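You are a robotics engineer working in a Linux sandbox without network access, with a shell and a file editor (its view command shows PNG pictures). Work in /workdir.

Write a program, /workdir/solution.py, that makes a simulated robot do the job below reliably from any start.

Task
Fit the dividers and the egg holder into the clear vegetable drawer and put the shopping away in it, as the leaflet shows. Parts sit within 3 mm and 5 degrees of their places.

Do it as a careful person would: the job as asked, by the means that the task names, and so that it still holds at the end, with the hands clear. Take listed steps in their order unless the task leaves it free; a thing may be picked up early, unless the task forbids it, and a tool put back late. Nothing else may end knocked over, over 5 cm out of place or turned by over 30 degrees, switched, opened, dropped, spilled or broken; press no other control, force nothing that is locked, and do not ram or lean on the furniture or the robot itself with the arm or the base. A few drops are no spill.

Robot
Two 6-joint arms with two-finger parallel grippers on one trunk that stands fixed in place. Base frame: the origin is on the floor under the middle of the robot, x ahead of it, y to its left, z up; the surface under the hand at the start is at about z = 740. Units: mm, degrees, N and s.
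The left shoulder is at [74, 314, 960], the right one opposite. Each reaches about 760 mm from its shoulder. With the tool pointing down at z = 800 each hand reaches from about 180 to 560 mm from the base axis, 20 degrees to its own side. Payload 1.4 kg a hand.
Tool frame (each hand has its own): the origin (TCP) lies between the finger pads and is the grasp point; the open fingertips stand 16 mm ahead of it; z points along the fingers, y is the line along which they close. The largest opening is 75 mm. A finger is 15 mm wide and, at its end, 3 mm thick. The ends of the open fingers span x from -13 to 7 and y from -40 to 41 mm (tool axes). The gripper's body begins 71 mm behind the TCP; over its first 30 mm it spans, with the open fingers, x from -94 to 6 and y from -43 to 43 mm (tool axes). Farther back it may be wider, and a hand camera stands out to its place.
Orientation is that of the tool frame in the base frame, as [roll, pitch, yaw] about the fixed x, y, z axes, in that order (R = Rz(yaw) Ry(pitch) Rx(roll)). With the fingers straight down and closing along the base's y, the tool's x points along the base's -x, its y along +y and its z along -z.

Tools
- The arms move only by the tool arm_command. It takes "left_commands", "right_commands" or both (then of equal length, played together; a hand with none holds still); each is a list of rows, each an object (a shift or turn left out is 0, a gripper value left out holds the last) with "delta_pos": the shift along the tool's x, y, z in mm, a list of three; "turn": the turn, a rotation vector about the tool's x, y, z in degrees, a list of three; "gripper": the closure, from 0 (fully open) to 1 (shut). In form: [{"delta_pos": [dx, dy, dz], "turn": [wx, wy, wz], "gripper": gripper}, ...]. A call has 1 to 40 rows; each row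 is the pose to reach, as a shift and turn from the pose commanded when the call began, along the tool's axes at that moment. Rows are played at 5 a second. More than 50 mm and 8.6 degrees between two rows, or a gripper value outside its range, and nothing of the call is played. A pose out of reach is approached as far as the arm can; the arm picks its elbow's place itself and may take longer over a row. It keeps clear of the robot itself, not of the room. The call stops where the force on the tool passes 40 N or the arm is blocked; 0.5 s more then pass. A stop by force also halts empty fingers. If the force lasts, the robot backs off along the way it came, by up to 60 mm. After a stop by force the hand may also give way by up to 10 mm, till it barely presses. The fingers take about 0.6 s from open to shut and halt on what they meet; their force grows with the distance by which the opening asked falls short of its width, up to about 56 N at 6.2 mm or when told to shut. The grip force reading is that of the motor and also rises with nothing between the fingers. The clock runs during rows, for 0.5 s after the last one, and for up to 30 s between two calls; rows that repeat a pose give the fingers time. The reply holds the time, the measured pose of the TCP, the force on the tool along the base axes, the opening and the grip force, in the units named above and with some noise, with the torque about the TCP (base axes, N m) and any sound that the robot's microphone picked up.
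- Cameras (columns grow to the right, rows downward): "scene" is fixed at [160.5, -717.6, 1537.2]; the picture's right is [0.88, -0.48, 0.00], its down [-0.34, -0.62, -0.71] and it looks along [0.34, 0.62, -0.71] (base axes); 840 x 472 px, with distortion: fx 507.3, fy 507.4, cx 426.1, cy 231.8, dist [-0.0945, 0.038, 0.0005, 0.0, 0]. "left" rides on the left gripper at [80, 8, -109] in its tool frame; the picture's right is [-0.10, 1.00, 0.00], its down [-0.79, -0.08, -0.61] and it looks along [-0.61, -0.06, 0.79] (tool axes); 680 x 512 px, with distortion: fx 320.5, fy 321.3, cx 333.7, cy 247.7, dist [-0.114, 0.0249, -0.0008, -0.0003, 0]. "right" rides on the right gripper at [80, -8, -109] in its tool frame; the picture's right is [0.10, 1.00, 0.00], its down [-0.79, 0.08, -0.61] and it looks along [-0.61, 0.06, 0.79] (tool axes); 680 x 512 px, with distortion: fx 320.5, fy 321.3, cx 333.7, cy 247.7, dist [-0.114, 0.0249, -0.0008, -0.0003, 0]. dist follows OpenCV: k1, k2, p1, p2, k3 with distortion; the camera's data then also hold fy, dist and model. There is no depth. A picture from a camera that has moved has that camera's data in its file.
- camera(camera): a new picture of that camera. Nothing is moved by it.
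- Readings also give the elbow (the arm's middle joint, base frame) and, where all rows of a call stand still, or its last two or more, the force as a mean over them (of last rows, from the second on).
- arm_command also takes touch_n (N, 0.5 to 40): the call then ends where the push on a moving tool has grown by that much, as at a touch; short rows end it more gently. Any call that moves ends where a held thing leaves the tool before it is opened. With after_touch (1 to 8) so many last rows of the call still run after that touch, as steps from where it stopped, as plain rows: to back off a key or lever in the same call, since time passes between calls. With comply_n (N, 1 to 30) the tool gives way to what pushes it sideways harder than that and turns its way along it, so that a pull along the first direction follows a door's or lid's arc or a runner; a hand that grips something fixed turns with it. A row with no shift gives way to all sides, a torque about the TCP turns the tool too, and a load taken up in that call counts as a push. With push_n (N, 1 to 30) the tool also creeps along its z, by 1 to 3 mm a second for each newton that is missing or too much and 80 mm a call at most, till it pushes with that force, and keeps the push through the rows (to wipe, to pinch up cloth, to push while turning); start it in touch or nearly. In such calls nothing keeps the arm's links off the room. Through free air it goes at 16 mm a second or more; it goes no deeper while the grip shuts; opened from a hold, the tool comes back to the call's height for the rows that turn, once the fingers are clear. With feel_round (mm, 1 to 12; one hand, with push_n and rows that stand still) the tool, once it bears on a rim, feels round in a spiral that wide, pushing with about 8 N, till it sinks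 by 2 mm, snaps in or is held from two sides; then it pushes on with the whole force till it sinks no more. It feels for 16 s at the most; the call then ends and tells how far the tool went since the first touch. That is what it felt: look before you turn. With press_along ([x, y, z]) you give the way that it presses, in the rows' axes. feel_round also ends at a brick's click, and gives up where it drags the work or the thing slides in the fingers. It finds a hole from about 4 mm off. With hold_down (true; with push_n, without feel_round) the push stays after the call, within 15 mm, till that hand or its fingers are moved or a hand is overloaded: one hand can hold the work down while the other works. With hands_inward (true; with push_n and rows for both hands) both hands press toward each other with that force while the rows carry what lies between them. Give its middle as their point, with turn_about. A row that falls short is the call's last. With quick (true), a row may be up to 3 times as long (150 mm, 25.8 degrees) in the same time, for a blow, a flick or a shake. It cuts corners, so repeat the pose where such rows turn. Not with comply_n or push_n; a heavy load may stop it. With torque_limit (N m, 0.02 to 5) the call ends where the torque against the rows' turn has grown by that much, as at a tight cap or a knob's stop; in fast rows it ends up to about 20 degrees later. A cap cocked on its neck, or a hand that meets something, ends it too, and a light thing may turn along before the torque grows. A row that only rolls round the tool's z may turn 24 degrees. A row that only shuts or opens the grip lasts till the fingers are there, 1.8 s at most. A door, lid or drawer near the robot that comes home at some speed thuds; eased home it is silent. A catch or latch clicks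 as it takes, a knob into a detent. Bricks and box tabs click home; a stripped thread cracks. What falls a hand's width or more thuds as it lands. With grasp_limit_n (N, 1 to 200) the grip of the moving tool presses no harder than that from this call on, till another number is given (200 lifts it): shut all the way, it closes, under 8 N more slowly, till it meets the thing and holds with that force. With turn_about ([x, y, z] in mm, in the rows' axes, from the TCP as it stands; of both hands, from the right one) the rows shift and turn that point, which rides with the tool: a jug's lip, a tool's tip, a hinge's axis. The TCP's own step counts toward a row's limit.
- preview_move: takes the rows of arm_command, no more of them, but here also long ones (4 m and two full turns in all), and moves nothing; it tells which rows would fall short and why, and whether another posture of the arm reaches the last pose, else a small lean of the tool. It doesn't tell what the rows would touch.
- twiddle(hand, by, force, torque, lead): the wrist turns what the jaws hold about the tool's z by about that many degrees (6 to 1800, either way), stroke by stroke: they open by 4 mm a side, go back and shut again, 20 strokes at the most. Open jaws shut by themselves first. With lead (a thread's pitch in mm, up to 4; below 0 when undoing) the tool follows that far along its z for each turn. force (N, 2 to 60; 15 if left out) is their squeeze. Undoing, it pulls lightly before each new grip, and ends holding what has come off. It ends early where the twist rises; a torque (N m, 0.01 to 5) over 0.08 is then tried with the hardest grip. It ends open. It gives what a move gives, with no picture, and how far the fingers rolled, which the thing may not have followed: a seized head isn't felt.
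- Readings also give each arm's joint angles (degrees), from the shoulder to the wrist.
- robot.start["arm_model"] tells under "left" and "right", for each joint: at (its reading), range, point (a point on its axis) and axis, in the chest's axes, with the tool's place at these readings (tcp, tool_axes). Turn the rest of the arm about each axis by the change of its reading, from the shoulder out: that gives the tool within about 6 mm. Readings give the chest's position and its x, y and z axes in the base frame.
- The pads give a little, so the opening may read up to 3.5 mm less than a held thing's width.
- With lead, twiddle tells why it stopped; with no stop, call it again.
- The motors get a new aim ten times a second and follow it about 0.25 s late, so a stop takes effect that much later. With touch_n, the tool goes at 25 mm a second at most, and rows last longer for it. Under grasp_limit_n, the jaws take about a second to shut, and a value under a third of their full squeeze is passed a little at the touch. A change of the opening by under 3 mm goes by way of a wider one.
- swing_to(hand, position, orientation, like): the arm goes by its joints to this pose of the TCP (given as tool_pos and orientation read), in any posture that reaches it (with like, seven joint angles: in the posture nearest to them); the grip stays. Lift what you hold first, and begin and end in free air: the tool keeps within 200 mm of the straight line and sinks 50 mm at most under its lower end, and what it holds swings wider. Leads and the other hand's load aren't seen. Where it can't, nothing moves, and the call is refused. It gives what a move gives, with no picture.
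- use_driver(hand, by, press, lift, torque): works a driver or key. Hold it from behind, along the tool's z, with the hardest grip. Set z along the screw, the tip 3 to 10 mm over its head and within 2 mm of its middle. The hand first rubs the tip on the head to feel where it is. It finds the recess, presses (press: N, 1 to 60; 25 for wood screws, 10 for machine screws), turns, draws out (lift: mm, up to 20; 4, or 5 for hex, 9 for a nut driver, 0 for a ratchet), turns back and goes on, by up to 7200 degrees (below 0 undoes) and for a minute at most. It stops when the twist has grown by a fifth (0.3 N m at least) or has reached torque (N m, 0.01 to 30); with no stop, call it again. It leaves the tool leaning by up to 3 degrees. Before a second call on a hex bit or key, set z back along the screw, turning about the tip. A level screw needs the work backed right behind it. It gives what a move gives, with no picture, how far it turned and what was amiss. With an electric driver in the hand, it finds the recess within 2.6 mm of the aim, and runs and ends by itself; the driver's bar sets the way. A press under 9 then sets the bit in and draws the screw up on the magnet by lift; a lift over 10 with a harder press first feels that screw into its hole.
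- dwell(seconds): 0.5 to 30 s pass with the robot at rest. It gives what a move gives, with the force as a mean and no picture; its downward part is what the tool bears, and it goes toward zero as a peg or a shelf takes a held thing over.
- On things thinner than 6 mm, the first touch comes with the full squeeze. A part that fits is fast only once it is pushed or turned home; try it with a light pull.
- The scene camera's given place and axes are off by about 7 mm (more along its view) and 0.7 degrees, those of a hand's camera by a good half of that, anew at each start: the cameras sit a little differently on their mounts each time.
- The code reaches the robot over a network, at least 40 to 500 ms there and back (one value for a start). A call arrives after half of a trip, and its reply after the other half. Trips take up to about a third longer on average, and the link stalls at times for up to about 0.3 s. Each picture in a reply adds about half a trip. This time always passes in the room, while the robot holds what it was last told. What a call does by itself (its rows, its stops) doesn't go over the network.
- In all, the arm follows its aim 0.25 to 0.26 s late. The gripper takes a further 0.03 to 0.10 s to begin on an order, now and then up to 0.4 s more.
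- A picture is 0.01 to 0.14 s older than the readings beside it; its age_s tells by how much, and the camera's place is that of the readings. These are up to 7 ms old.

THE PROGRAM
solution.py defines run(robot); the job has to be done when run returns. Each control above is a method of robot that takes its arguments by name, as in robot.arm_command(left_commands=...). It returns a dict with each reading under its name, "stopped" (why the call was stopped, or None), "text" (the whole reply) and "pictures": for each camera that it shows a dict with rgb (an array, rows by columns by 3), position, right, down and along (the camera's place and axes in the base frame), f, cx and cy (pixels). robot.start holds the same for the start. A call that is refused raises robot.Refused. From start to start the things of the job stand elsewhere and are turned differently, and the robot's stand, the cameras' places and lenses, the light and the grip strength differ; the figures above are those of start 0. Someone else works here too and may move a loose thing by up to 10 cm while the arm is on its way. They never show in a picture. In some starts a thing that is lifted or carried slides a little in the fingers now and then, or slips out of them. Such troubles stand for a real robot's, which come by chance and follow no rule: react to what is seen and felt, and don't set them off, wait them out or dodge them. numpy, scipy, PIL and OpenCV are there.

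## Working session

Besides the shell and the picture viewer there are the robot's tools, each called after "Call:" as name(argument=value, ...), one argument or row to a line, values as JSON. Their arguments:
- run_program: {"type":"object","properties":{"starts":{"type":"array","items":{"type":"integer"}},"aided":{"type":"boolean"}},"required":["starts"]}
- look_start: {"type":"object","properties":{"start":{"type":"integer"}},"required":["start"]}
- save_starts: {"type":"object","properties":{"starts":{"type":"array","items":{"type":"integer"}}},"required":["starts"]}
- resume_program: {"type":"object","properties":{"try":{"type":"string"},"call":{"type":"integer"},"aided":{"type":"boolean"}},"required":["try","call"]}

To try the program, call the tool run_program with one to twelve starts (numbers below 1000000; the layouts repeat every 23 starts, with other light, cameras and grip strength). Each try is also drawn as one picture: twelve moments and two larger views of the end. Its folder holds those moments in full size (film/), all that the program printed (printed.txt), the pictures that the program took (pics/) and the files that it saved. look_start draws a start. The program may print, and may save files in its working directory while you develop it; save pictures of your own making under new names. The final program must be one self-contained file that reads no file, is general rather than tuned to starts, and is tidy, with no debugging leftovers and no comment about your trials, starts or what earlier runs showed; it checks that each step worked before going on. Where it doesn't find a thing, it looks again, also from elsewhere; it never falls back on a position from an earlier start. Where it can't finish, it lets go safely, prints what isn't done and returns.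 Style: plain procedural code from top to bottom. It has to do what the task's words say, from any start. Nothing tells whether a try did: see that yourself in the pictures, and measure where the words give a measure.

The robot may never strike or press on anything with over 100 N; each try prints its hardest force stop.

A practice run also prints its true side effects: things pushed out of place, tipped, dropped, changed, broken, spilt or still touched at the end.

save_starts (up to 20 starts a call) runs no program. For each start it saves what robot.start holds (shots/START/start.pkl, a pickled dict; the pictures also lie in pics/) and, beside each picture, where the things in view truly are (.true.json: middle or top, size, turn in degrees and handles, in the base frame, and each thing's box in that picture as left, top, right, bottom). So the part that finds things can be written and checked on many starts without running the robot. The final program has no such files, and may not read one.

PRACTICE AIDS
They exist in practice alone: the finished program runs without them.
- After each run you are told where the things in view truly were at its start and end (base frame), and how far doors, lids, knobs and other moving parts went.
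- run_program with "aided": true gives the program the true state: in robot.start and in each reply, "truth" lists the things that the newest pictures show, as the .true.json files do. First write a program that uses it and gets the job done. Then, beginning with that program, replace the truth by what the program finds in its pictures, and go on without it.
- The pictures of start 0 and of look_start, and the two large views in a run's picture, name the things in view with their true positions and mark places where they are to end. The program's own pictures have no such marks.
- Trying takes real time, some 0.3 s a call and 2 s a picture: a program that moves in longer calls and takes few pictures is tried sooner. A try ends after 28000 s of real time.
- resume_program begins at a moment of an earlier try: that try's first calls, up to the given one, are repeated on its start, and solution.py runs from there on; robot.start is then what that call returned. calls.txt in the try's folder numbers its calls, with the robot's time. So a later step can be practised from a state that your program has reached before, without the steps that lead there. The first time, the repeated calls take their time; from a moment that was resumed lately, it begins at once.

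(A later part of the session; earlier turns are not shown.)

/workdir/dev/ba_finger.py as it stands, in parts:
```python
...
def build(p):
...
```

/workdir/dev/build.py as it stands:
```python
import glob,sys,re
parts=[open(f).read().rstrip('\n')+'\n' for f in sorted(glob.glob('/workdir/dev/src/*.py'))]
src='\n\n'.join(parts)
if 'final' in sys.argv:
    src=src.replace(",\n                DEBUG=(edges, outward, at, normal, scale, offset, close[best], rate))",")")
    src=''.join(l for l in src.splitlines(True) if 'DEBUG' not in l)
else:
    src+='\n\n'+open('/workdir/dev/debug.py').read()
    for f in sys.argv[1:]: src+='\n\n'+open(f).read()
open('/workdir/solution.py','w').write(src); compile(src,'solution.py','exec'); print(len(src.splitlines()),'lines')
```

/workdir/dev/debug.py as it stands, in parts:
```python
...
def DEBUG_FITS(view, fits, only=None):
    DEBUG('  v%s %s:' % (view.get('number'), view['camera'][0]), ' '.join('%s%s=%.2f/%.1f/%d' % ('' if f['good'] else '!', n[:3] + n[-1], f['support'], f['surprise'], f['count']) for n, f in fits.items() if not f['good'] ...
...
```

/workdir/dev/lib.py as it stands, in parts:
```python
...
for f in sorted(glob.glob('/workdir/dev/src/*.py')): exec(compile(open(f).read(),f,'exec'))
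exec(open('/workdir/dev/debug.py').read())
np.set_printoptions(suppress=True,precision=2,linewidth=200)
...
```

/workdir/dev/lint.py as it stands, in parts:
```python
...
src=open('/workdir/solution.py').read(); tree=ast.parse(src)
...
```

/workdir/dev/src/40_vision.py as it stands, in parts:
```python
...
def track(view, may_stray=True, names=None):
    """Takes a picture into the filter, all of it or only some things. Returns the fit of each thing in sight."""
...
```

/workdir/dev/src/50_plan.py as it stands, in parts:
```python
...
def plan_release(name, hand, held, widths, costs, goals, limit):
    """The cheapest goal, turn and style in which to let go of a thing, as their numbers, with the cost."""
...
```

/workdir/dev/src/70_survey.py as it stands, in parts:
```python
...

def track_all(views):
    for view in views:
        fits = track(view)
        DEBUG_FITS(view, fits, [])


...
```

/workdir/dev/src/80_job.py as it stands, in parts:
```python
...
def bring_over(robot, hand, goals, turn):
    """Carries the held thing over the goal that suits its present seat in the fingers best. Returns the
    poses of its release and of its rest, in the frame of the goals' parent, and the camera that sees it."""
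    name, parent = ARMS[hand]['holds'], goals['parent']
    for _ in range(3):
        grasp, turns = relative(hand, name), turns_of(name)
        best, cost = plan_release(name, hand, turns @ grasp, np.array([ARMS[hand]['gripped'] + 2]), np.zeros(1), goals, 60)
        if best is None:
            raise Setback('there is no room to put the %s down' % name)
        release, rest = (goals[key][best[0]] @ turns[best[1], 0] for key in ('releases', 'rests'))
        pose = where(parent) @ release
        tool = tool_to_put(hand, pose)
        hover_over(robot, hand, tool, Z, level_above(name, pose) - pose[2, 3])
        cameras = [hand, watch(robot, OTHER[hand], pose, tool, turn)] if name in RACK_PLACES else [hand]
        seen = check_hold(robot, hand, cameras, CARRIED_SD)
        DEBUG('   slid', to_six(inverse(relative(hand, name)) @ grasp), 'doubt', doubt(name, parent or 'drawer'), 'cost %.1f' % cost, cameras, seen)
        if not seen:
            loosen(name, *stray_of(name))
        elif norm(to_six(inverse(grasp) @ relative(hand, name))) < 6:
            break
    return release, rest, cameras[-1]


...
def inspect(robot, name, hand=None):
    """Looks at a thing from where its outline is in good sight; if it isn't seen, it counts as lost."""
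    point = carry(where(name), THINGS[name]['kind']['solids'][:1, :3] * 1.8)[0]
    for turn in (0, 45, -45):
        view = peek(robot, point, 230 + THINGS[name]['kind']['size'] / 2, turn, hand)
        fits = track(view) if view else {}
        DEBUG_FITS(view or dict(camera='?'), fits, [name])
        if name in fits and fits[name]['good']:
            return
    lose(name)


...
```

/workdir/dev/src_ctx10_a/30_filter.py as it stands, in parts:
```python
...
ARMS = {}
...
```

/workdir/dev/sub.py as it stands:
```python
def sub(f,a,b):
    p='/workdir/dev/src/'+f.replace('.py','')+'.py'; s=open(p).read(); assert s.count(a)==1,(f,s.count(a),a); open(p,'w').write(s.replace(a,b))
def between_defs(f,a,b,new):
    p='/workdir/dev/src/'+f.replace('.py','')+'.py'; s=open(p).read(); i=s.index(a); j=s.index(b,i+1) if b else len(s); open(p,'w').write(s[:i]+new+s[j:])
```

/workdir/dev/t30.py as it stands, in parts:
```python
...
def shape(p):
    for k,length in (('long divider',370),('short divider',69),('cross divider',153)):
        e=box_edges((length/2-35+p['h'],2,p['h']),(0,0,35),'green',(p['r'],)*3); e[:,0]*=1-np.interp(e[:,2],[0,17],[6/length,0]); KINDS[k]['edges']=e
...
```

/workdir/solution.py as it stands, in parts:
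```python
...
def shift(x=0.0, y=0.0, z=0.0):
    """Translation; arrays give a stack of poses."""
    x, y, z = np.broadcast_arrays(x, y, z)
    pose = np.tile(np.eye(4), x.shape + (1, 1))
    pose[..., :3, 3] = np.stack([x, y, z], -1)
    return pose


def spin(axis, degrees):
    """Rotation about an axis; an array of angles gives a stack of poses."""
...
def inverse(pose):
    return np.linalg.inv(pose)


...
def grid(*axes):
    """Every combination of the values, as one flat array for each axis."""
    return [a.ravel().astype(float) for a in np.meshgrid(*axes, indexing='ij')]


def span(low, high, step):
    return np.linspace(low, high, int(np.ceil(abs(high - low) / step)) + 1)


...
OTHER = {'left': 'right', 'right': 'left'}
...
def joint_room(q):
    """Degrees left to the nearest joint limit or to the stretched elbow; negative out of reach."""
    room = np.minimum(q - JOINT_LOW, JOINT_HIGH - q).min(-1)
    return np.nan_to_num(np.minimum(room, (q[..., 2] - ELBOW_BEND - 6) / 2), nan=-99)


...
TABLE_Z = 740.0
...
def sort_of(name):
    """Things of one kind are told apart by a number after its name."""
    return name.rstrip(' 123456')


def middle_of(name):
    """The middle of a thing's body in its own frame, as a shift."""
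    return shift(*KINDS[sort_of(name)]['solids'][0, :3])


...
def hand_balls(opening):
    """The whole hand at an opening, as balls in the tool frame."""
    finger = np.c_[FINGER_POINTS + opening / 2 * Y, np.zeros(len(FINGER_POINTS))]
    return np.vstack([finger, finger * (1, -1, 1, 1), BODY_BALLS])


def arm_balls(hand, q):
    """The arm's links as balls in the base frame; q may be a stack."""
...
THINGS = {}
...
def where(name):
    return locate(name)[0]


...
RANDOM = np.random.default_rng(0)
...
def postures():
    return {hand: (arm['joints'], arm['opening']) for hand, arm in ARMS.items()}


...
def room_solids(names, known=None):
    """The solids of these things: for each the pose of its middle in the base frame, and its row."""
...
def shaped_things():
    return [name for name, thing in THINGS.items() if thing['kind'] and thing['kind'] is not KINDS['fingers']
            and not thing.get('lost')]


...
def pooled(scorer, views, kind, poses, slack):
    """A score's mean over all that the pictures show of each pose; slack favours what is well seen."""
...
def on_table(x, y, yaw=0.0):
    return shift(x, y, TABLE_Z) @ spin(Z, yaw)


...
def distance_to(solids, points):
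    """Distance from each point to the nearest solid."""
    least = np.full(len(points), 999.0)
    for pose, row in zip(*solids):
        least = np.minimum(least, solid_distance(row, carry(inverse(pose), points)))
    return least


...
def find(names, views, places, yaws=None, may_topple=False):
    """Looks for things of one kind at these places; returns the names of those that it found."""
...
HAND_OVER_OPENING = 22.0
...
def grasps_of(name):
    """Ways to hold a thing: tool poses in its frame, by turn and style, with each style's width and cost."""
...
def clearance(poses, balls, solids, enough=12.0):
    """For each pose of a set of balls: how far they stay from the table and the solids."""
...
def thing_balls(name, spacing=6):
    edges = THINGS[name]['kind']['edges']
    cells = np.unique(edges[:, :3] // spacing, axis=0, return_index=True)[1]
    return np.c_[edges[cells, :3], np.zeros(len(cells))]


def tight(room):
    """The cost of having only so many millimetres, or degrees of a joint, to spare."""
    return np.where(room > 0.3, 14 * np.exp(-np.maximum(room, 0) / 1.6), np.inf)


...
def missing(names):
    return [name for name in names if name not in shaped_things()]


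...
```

```bash
cd /workdir; cat > /tmp/e3.py <<'EOF'
exec(open('/workdir/dev/sub.py').read())
sub('70_survey','''        fits = track(view)
        DEBUG_FITS(view, fits, [])
''','''        track(view)
''')
sub('80_job','''        best, cost = plan_release(name, hand, turns @ grasp, np.array([ARMS[hand]['gripped'] + 2]), np.zeros(1), goals, 60)
''','''        width = np.array([ARMS[hand]['gripped'] + 2])
        best = plan_release(name, hand, turns @ grasp, width, np.zeros(1), goals, 60)[0]
''')
sub('80_job'," 'cost %.1f' % cost, cameras, seen)"," cameras, seen)")
open('/workdir/dev/debug.py','a').write('''
def track_all(views):
    for view in views: DEBUG_FITS(view, track(view), [])
''')
EOF
python3 /tmp/e3.py; grep -n '.\{121,\}' dev/src/*.py | grep -v DEBUG | sed 's/dev.src.//'
```

```text
20_shapes.py:134:    edges = [box_edges((119.7, 190, 42.2), (0, 0, 42.2), 'clear', (2.2, 5.4, 0)), box_edges(*handle, 'white', (0.5, 0.5, 0.5))]
20_shapes.py:156:    return kind_of([tray_edges(98.1, 62, 21.2, 1.3, CARTON_HOLES, 18.1, 'pulp')], [solid((98, 62, 11), (0, 0, 11))], spots, 180)
20_shapes.py:186:CAKE = [(0, -61.9), (11.9, -61.4), (19, -57.4), (24.2, -48), (25, -30), (25, 30), (24.2, 48), (19, 57.4), (11.9, 61.4), (0, 61.9)]
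20_shapes.py:188:RACK_PLACES = {'long divider': (0, 0), 'short divider': (0, 42), 'cross divider 1': (135, 42), 'cross divider 2': (-135, 42)}
20_shapes.py:201:    'mandarin': round_kind(oval(25.7, 18.5, 3.3, 0.03) + (0, 2.1), 'peel', [solid((26.3, 26.3, 20), (0, 0, 20), 26.3, 14)],
20_shapes.py:280:    parts = [(*grid(span(-86, -5, 17), span(-32, 32, 17), [-79]), 14), (*grid([-44], [0], [-105, -125, -145, -165]), 32),
30_filter.py:186:        set_thing(hand + ' camera', hand, inverse(tool) @ picture_pose(start['pictures'][hand]), [3, 3, 5.5, 0.3, 0.3, 0.3])
40_vision.py:24:    row, column = np.clip(at[..., 1] + 0.5, 0, height - 1).astype(int), np.clip(at[..., 0] + 0.5, 0, width - 1).astype(int)
40_vision.py:54:                cv2.circle(mask, tuple(at.astype(int).tolist()), int((radius + 4) * view['lens']['f'] / point[2]), 1, -1)
40_vision.py:65:    view = dict(camera=camera + ' camera', lens={key: picture[key] for key in ('f', 'fy', 'cx', 'cy', 'dist')}, colour=colour,
40_vision.py:440:        best = np.argsort(pooled(colour_score, views, outside, poses, 5) - pooled(colour_score, views, inside, poses, 15))[:40]
40_vision.py:441:        tries = np.vstack([tries[best], RANDOM.choice(tries[best], 1000) + scatter * RANDOM.normal(0, (6, 6, 6, 6, 5, 10), (1000, 6))])
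40_vision.py:450:    poses = poses[np.argmax(poses[:, :3, 0] @ where(name)[:3, 0])] @ spin(X, np.array([0, 180.0])) @ inverse(middle_of(name))
40_vision.py:466:        scored += [(confirm(views, kind, pose, solids) - 0.15, pose) for pose in fallen_divider(views, names[0], solids)]
40_vision.py:471:        alike = [name for name in shaped_things() if THINGS[name]['kind'] is kind and (name in found or name not in names)]
40_vision.py:472:        if score > 0.3 and len(found) < len(names) and distance_to(room_solids(alike), (pose @ middle_of(sort))[None, :3, 3] + Z)[0] > 12:
50_plan.py:14:    'egg holder': grip_style([(x, 42, 3.4, (x / 8) ** 2) for x in (0, -7, 7)] + [(x, 45, 3.4, 6) for x in (-16, -13, 13, 16)],
50_plan.py:16:    'egg': grip_style([(0, 25, 43, 0), (-3, 30, 43, 4), (-7, 35, 43, 14)], [2, 6, 9], span(-18, 18, 6), 6, 0.06, (0, 22, 31)),
50_plan.py:17:    'mandarin': grip_style([(0, 21, 52, 0), (0, 26, 52, 0.5), (0, 29, 52, 3)], [2, 8], span(-14, 14, 7), 6, 0.08, (0, 17, 19)),
50_plan.py:19:    'radish': grip_style([(x, 25, 52, ((x - 3) / 12) ** 2) for x in (3, -9, 15)], [2, 6, 10], [0, -12, 12], 20, 0.3, (60, 22, 28)),
50_plan.py:38:    spot, depth, lean, tilt, turn = grid(range(len(grip['spots'])), grip['depths'], grip['leans'], tilts, [0, 180] if period == 360 else [0])
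50_plan.py:53:    return room_solids([name for name in shaped_things() if name not in leave_out and THINGS[name]['parent'] not in ARMS])
50_plan.py:74:            np.minimum.at(least, owner[near], solid_distance(row, (points[near] - pose[:3, 3]) @ pose[:3, :3]) - radii[near])
50_plan.py:204:        plan = dict(hand=hand, grasp=grasps[best[0]], width=width, opening=opening, cost=cost.min(), askew=askew[best[0]])
50_plan.py:206:        drawn = tries[RANDOM.choice(best, 700)] + RANDOM.normal(size=(700, 7)) * (high - low) * scatter * (0.4, 1, 1, 1, 2, 2, 2)
50_plan.py:212:    """The cheapest way to take a fallen divider by its upper and lower edges; the fingertips may touch what it lies on."""
50_plan.py:235:    picks = tight(clearance(aloft @ held.reshape(-1, 4, 4), hand_balls(HAND_OVER_OPENING), in_the_way, 20) / 2 - 2).reshape(held.shape[:2])
50_plan.py:241:    poses = poses @ spin(Z, RANDOM.uniform(0, 360, len(turn))) @ spin(Y, RANDOM.uniform(-40, 40, len(turn))) @ spin(X, RANDOM.uniform(-90, 90, len(turn)))
50_plan.py:244:    cost = picks[turn, best[2]] + tight(joint_room(givers).min(0) / 5) + tight(joint_room(takers).min(0) / 5) + poses[:, 2, 3] / 100
50_plan.py:246:        pairs = (giver, givers[:, k], arm_balls(taker, takers[0, k])), (taker, takers[:, k], arm_balls(giver, givers[0, k]))
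50_plan.py:280:    room = np.array([clearance(tool[None], hand_balls(width + gap)[:-len(BODY_BALLS)], obstacles(name))[0] for gap in gaps])
50_plan.py:356:    cost = 8 * abs(np.log(far / distance)) + ((steep - 28) / 20) ** 2 + ((aside - turn) / 40) ** 2 + tight(joint_room(q) / 3 - 1)
55_places.py:93:    rests, balls, axis = shift(x, y, 0) @ seats[seat.astype(int)], thing_balls(name), THINGS[name]['kind']['solids'][0, 2]
55_places.py:118:    rests = on_table(*grid(span(240, 720, 20), span(-660, 560, 20), span(-90, 90, 45) if THINGS[name]['kind']['period'] else [0]))
70_survey.py:57:                        key=lambda view: -outline_score(view, KINDS['drawer'], inverse(view['pose'][None]) @ pose)[1][0])
70_survey.py:97:    if missing(['rack']) and find(['rack'], views, on_table(*grid(span(230, 450, 4), span(-300, 220, 8))), 90 + span(-15, 15, 1.5)):
70_survey.py:120:    FILTER['table'] = Delaunay(np.vstack([carry(where(name), thing_balls(name, 20)[:, :3])[:, :2] for name in shaped_things()]))
80_job.py:190:        set_thing(name, parent, rest @ shift(np.clip(off[0], -2, 2)), [0.7, 0.4, 0.5, 0.5, 30 / THINGS[name]['kind']['size'], 0.2])
80_job.py:196:        spread = [1.5 + drop / 6, 1.5 + drop / 6, 0.7, rolls, 0.5 if THINGS[name]['kind']['period'] else rolls, 0.7 + drop / 10]
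80_job.py:262:            lower(robot, hand, goals['parent'], release @ shift(0, aside, 0), camera, [88, 72, 45] if name in RACK_PLACES else [22])
80_job.py:337:STEPS = [['long divider'], ['short divider'], ['cross divider 1', 'cross divider 2'], ['egg holder'], *map(all_named, SHOPPING)]
80_job.py:360:    neighbours = sorted(filter(in_place, all_named(sort_of(name))), key=lambda other: norm(relative(other, 'drawer')[:3, 3] - spot))
80_job.py:368:    loose = [other for other in shaped_things() if other != name and sort_of(other) in SHOPPING and not THINGS[other]['parent']]
80_job.py:369:    return [other for other in loose if THINGS[other]['moves'] < 2 and distance_to(room_solids([other]), lane).min() < 45]
80_job.py:390:    slides = where(name)[2, 3] < TABLE_Z + 2 and not THINGS[name]['parent'] and sort_of(name) in ('mandarin', 'rice cake', 'radish')
80_job.py:399:        plan = min(plans, key=lambda plan: plan['cost'] + plan_release(name, OTHER[plan['hand']], *grasps_of(name), goals, 25)[1])
```

```bash
cd /workdir; cat > /tmp/e4.py <<'EOF'
exec(open('/workdir/dev/sub.py').read())
sub('40_vision','''    row, column = np.clip(at[..., 1] + 0.5, 0, height - 1).astype(int), np.clip(at[..., 0] + 0.5, 0, width - 1).astype(int)
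''','''    row = np.clip(at[..., 1] + 0.5, 0, height - 1).astype(int)
    column = np.clip(at[..., 0] + 0.5, 0, width - 1).astype(int)
''')
sub('40_vision','''        best = np.argsort(pooled(colour_score, views, outside, poses, 5) - pooled(colour_score, views, inside, poses, 15))[:40]
        tries = np.vstack([tries[best], RANDOM.choice(tries[best], 1000) + scatter * RANDOM.normal(0, (6, 6, 6, 6, 5, 10), (1000, 6))])
''','''        cover = pooled(colour_score, views, inside, poses, 15) - pooled(colour_score, views, outside, poses, 5)
        best = np.argsort(-cover)[:40]
        drawn = RANDOM.choice(tries[best], 1000) + scatter * RANDOM.normal(0, (6, 6, 6, 6, 5, 10), (1000, 6))
        tries = np.vstack([tries[best], drawn])
''')
sub('40_vision','''    poses = poses[np.argmax(poses[:, :3, 0] @ where(name)[:3, 0])] @ spin(X, np.array([0, 180.0])) @ inverse(middle_of(name))
''','''    middle = poses[np.argmax(poses[:, :3, 0] @ where(name)[:3, 0])]
    poses = middle @ spin(X, np.array([0, 180.0])) @ inverse(middle_of(name))
''')
sub('40_vision','''        if score > 0.3 and len(found) < len(names) and distance_to(room_solids(alike), (pose @ middle_of(sort))[None, :3, 3] + Z)[0] > 12:
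''','''        apart = distance_to(room_solids(alike), (pose @ middle_of(sort))[None, :3, 3] + Z)[0]
        if score > 0.3 and len(found) < len(names) and apart > 12:
''')
sub('50_plan','''        drawn = tries[RANDOM.choice(best, 700)] + RANDOM.normal(size=(700, 7)) * (high - low) * scatter * (0.4, 1, 1, 1, 2, 2, 2)
''','''        spread = (high - low) * scatter * (0.4, 1, 1, 1, 2, 2, 2)
        drawn = tries[RANDOM.choice(best, 700)] + RANDOM.normal(size=(700, 7)) * spread
''')
sub('50_plan','''    """The cheapest way to take a fallen divider by its upper and lower edges; the fingertips may touch what it lies on."""''','''    """The cheapest way to take a fallen divider by its upper and lower edges.
    The fingertips may touch what it lies on."""''')
sub('50_plan','''    picks = tight(clearance(aloft @ held.reshape(-1, 4, 4), hand_balls(HAND_OVER_OPENING), in_the_way, 20) / 2 - 2).reshape(held.shape[:2])
''','''    room = clearance(aloft @ held.reshape(-1, 4, 4), hand_balls(HAND_OVER_OPENING), in_the_way, 20)
    picks = tight(room / 2 - 2).reshape(held.shape[:2])
''')
sub('50_plan','''    poses = poses @ spin(Z, RANDOM.uniform(0, 360, len(turn))) @ spin(Y, RANDOM.uniform(-40, 40, len(turn))) @ spin(X, RANDOM.uniform(-90, 90, len(turn)))
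''','''    yaw, pitch, roll = RANDOM.uniform((0, -40, -90), (360, 40, 90), (len(turn), 3)).T
    poses = poses @ spin(Z, yaw) @ spin(Y, pitch) @ spin(X, roll)
''')
sub('50_plan','''    cost = picks[turn, best[2]] + tight(joint_room(givers).min(0) / 5) + tight(joint_room(takers).min(0) / 5) + poses[:, 2, 3] / 100
''','''    cost = tight(joint_room(givers).min(0) / 5) + tight(joint_room(takers).min(0) / 5)
    cost += picks[turn, best[2]] + poses[:, 2, 3] / 100
''')
sub('50_plan','''        pairs = (giver, givers[:, k], arm_balls(taker, takers[0, k])), (taker, takers[:, k], arm_balls(giver, givers[0, k]))
''','''        pairs = [(giver, givers[:, k], arm_balls(taker, takers[0, k])),
                 (taker, takers[:, k], arm_balls(giver, givers[0, k]))]
''')
sub('50_plan','''    cost = 8 * abs(np.log(far / distance)) + ((steep - 28) / 20) ** 2 + ((aside - turn) / 40) ** 2 + tight(joint_room(q) / 3 - 1)
''','''    cost = 8 * abs(np.log(far / distance)) + ((steep - 28) / 20) ** 2 + ((aside - turn) / 40) ** 2
    cost += tight(joint_room(q) / 3 - 1)
''')
sub('55_places','''    rests, balls, axis = shift(x, y, 0) @ seats[seat.astype(int)], thing_balls(name), THINGS[name]['kind']['solids'][0, 2]
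''','''    rests, balls, axis = shift(x, y, 0) @ seats[seat.astype(int)], thing_balls(name), middle_of(name)[2, 3]
''')
sub('70_survey','''    if missing(['rack']) and find(['rack'], views, on_table(*grid(span(230, 450, 4), span(-300, 220, 8))), 90 + span(-15, 15, 1.5)):
''','''    near_side = on_table(*grid(span(230, 450, 4), span(-300, 220, 8)))
    if missing(['rack']) and find(['rack'], views, near_side, 90 + span(-15, 15, 1.5)):
''')
sub('80_job','''    slides = where(name)[2, 3] < TABLE_Z + 2 and not THINGS[name]['parent'] and sort_of(name) in ('mandarin', 'rice cake', 'radish')
''','''    on_wood = where(name)[2, 3] < TABLE_Z + 2 and not THINGS[name]['parent']
    slides = on_wood and sort_of(name) in ('mandarin', 'rice cake', 'radish')
''')
EOF
python3 /tmp/e4.py
cat > dev/wrap.py <<'EOF'
import tokenize,io,ast
LIMIT=120
def wrap_once(src,skip):
    lines=src.split('\n'); stack=[]; cands={}
    toks=list(tokenize.generate_tokens(io.StringIO(src).readline))
    for prev,t in zip([toks[0]]+toks,toks):
        if stack and prev.end[0]==t.start[0] and t.type not in (tokenize.NL,tokenize.COMMENT) and t.string not in ')]}':
            kind=0 if t.string in('for',) else 1 if prev.string==',' else 1 if t.string=='if' and t.type==tokenize.NAME else 2 if t.string in('and','or','+') and prev.string not in '([,' else None
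            if kind is not None: cands.setdefault(t.start[0],[]).append((len(stack),kind,t.start[1],stack[-1]))
        if t.type==tokenize.OP and t.string in '([{': stack.append(t.end[1])
        if t.type==tokenize.OP and t.string in ')]}': stack.pop()
    for n,l in enumerate(lines,1):
        if len(l)>LIMIT and l not in skip:
            ok=[c for c in cands.get(n,[]) if c[2]<=LIMIT+1 and c[3]+len(l)-c[2]<=LIMIT]
            if not ok: skip.add(l); print('cannot wrap',l); continue
            d,k,col,ind=min(ok,key=lambda c:(c[0],c[1],abs(c[2]-c[3]-0.58*(len(l)-c[3]))))
            lines[n-1:n]=[l[:col].rstrip(),' '*ind+l[col:]]
            return '\n'.join(lines)
def wrap(src):
    old=ast.dump(ast.parse(src)); skip=set()
    while (new:=wrap_once(src,skip)): src=new
    assert ast.dump(ast.parse(src))==old
    return src
EOF
python3 - <<'EOF'
s=open('/workdir/dev/build.py').read()
s=s.replace("if 'DEBUG' not in l)\n","if 'DEBUG' not in l)\n    open('/tmp/unwrapped.py','w').write(src); exec(open('/workdir/dev/wrap.py').read()); src=wrap(src)\n")
open('/workdir/dev/build.py','w').write(s)
EOF
python3 dev/build.py final; python3 dev/lint.py; diff /tmp/unwrapped.py solution.py | grep '^>' | cut -c3-
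```

```text
2514 lines
long lines Counter({120: 4})
[]
    edges = [box_edges((119.7, 190, 42.2), (0, 0, 42.2), 'clear', (2.2, 5.4, 0)),
             box_edges(*handle, 'white', (0.5, 0.5, 0.5))]
    return kind_of([tray_edges(98.1, 62, 21.2, 1.3, CARTON_HOLES, 18.1, 'pulp')],
                   [solid((98, 62, 11), (0, 0, 11))], spots, 180)
CAKE = [(0, -61.9), (11.9, -61.4), (19, -57.4), (24.2, -48), (25, -30), (25, 30),
        (24.2, 48), (19, 57.4), (11.9, 61.4), (0, 61.9)]
RACK_PLACES = {'long divider': (0, 0), 'short divider': (0, 42),
               'cross divider 1': (135, 42), 'cross divider 2': (-135, 42)}
    'mandarin': round_kind(oval(25.7, 18.5, 3.3, 0.03) + (0, 2.1), 'peel',
                           [solid((26.3, 26.3, 20), (0, 0, 20), 26.3, 14)],
    parts = [(*grid(span(-86, -5, 17), span(-32, 32, 17), [-79]), 14),
             (*grid([-44], [0], [-105, -125, -145, -165]), 32),
        set_thing(hand + ' camera', hand, inverse(tool) @ picture_pose(start['pictures'][hand]),
                  [3, 3, 5.5, 0.3, 0.3, 0.3])
                cv2.circle(mask, tuple(at.astype(int).tolist()),
                           int((radius + 4) * view['lens']['f'] / point[2]), 1, -1)
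    view = dict(camera=camera + ' camera', lens={key: picture[key] for key in ('f', 'fy', 'cx', 'cy', 'dist')},
                colour=colour,
        scored += [(confirm(views, kind, pose, solids) - 0.15, pose)
                   for pose in fallen_divider(views, names[0], solids)]
        alike = [name
                 for name in shaped_things() if THINGS[name]['kind'] is kind and (name in found or name not in names)]
    'egg holder': grip_style([(x, 42, 3.4, (x / 8) ** 2) for x in (0, -7, 7)]
                             + [(x, 45, 3.4, 6) for x in (-16, -13, 13, 16)],
    'egg': grip_style([(0, 25, 43, 0), (-3, 30, 43, 4), (-7, 35, 43, 14)], [2, 6, 9],
                      span(-18, 18, 6), 6, 0.06, (0, 22, 31)),
    'mandarin': grip_style([(0, 21, 52, 0), (0, 26, 52, 0.5), (0, 29, 52, 3)], [2, 8],
                           span(-14, 14, 7), 6, 0.08, (0, 17, 19)),
    'radish': grip_style([(x, 25, 52, ((x - 3) / 12) ** 2) for x in (3, -9, 15)],
                         [2, 6, 10], [0, -12, 12], 20, 0.3, (60, 22, 28)),
    spot, depth, lean, tilt, turn = grid(range(len(grip['spots'])), grip['depths'], grip['leans'],
                                         tilts, [0, 180] if period == 360 else [0])
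    return room_solids([name
                        for name in shaped_things() if name not in leave_out and THINGS[name]['parent'] not in ARMS])
            np.minimum.at(least, owner[near],
                          solid_distance(row, (points[near] - pose[:3, 3]) @ pose[:3, :3]) - radii[near])
        plan = dict(hand=hand, grasp=grasps[best[0]], width=width, opening=opening,
                    cost=cost.min(), askew=askew[best[0]])
    room = np.array([clearance(tool[None], hand_balls(width + gap)[:-len(BODY_BALLS)], obstacles(name))[0]
                     for gap in gaps])
    rests = on_table(*grid(span(240, 720, 20), span(-660, 560, 20), span(-90, 90, 45)
                           if THINGS[name]['kind']['period'] else [0]))
                        key=lambda view: -outline_score(view, KINDS['drawer'],
                                                        inverse(view['pose'][None]) @ pose)[1][0])
    FILTER['table'] = Delaunay(np.vstack([carry(where(name), thing_balls(name, 20)[:, :3])[:, :2]
                                          for name in shaped_things()]))
        set_thing(name, parent, rest @ shift(np.clip(off[0], -2, 2)),
                  [0.7, 0.4, 0.5, 0.5, 30 / THINGS[name]['kind']['size'], 0.2])
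        spread = [1.5 + drop / 6, 1.5 + drop / 6, 0.7, rolls, 0.5
                  if THINGS[name]['kind']['period'] else rolls, 0.7 + drop / 10]
            lower(robot, hand, goals['parent'], release @ shift(0, aside, 0), camera,
                  [88, 72, 45] if name in RACK_PLACES else [22])
STEPS = [['long divider'], ['short divider'], ['cross divider 1', 'cross divider 2'],
         ['egg holder'], *map(all_named, SHOPPING)]
    neighbours = sorted(filter(in_place, all_named(sort_of(name))),
                        key=lambda other: norm(relative(other, 'drawer')[:3, 3] - spot))
    loose = [other for other in shaped_things()
             if other != name and sort_of(other) in SHOPPING and not THINGS[other]['parent']]
    return [other
            for other in loose if THINGS[other]['moves'] < 2 and distance_to(room_solids([other]), lane).min() < 45]
        plan = min(plans, key=lambda plan: plan['cost']
                   + plan_release(name, OTHER[plan['hand']], *grasps_of(name), goals, 25)[1])
```

```bash
cd /workdir; cat > /tmp/e5.py <<'EOF'
exec(open('/workdir/dev/sub.py').read())
sub('40_vision','''    view = dict(camera=camera + ' camera', lens={key: picture[key] for key in ('f', 'fy', 'cx', 'cy', 'dist')}, colour=colour,
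                arms=postures(), pose=where(camera + ' camera'))
''','''    lens = {key: picture[key] for key in ('f', 'fy', 'cx', 'cy', 'dist')}
    view = dict(camera=camera + ' camera', lens=lens, colour=colour, arms=postures(), pose=where(camera + ' camera'))
''')
sub('40_vision','''        alike = [name for name in shaped_things() if THINGS[name]['kind'] is kind and (name in found or name not in names)]
''','''        alike = [name for name in shaped_things()
                 if THINGS[name]['kind'] is kind and (name in found or name not in names)]
''')
sub('50_plan','''    return room_solids([name for name in shaped_things() if name not in leave_out and THINGS[name]['parent'] not in ARMS])
''','''    return room_solids([name for name in shaped_things()
                        if name not in leave_out and THINGS[name]['parent'] not in ARMS])
''')
sub('55_places','''    rests = on_table(*grid(span(240, 720, 20), span(-660, 560, 20), span(-90, 90, 45) if THINGS[name]['kind']['period'] else [0]))
''','''    turns = span(-90, 90, 45) if THINGS[name]['kind']['period'] else [0]
    rests = on_table(*grid(span(240, 720, 20), span(-660, 560, 20), turns))
''')
sub('80_job','''        spread = [1.5 + drop / 6, 1.5 + drop / 6, 0.7, rolls, 0.5 if THINGS[name]['kind']['period'] else rolls, 0.7 + drop / 10]
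''','''        tips = 0.5 if THINGS[name]['kind']['period'] else rolls
        spread = [1.5 + drop / 6, 1.5 + drop / 6, 0.7, rolls, tips, 0.7 + drop / 10]
''')
sub('80_job','''    return [other for other in loose if THINGS[other]['moves'] < 2 and distance_to(room_solids([other]), lane).min() < 45]
''','''    return [other for other in loose
            if THINGS[other]['moves'] < 2 and distance_to(room_solids([other]), lane).min() < 45]
''')
sub('80_job','''        plan = min(plans, key=lambda plan: plan['cost'] + plan_release(name, OTHER[plan['hand']], *grasps_of(name), goals, 25)[1])
''','''        puts = [plan_release(name, OTHER[hand], *grasps_of(name), goals, 25)[1] for hand in ARMS]
        plan = plans[np.argmin([plan['cost'] + put for plan, put in zip(plans, puts)])]
''')
EOF
python3 /tmp/e5.py; python3 dev/build.py final; python3 dev/lint.py; cp solution.py dev/final_a.py; cp -r dev/src dev/src_final_a
```

```text
2513 lines
long lines Counter({120: 4})
[]
```

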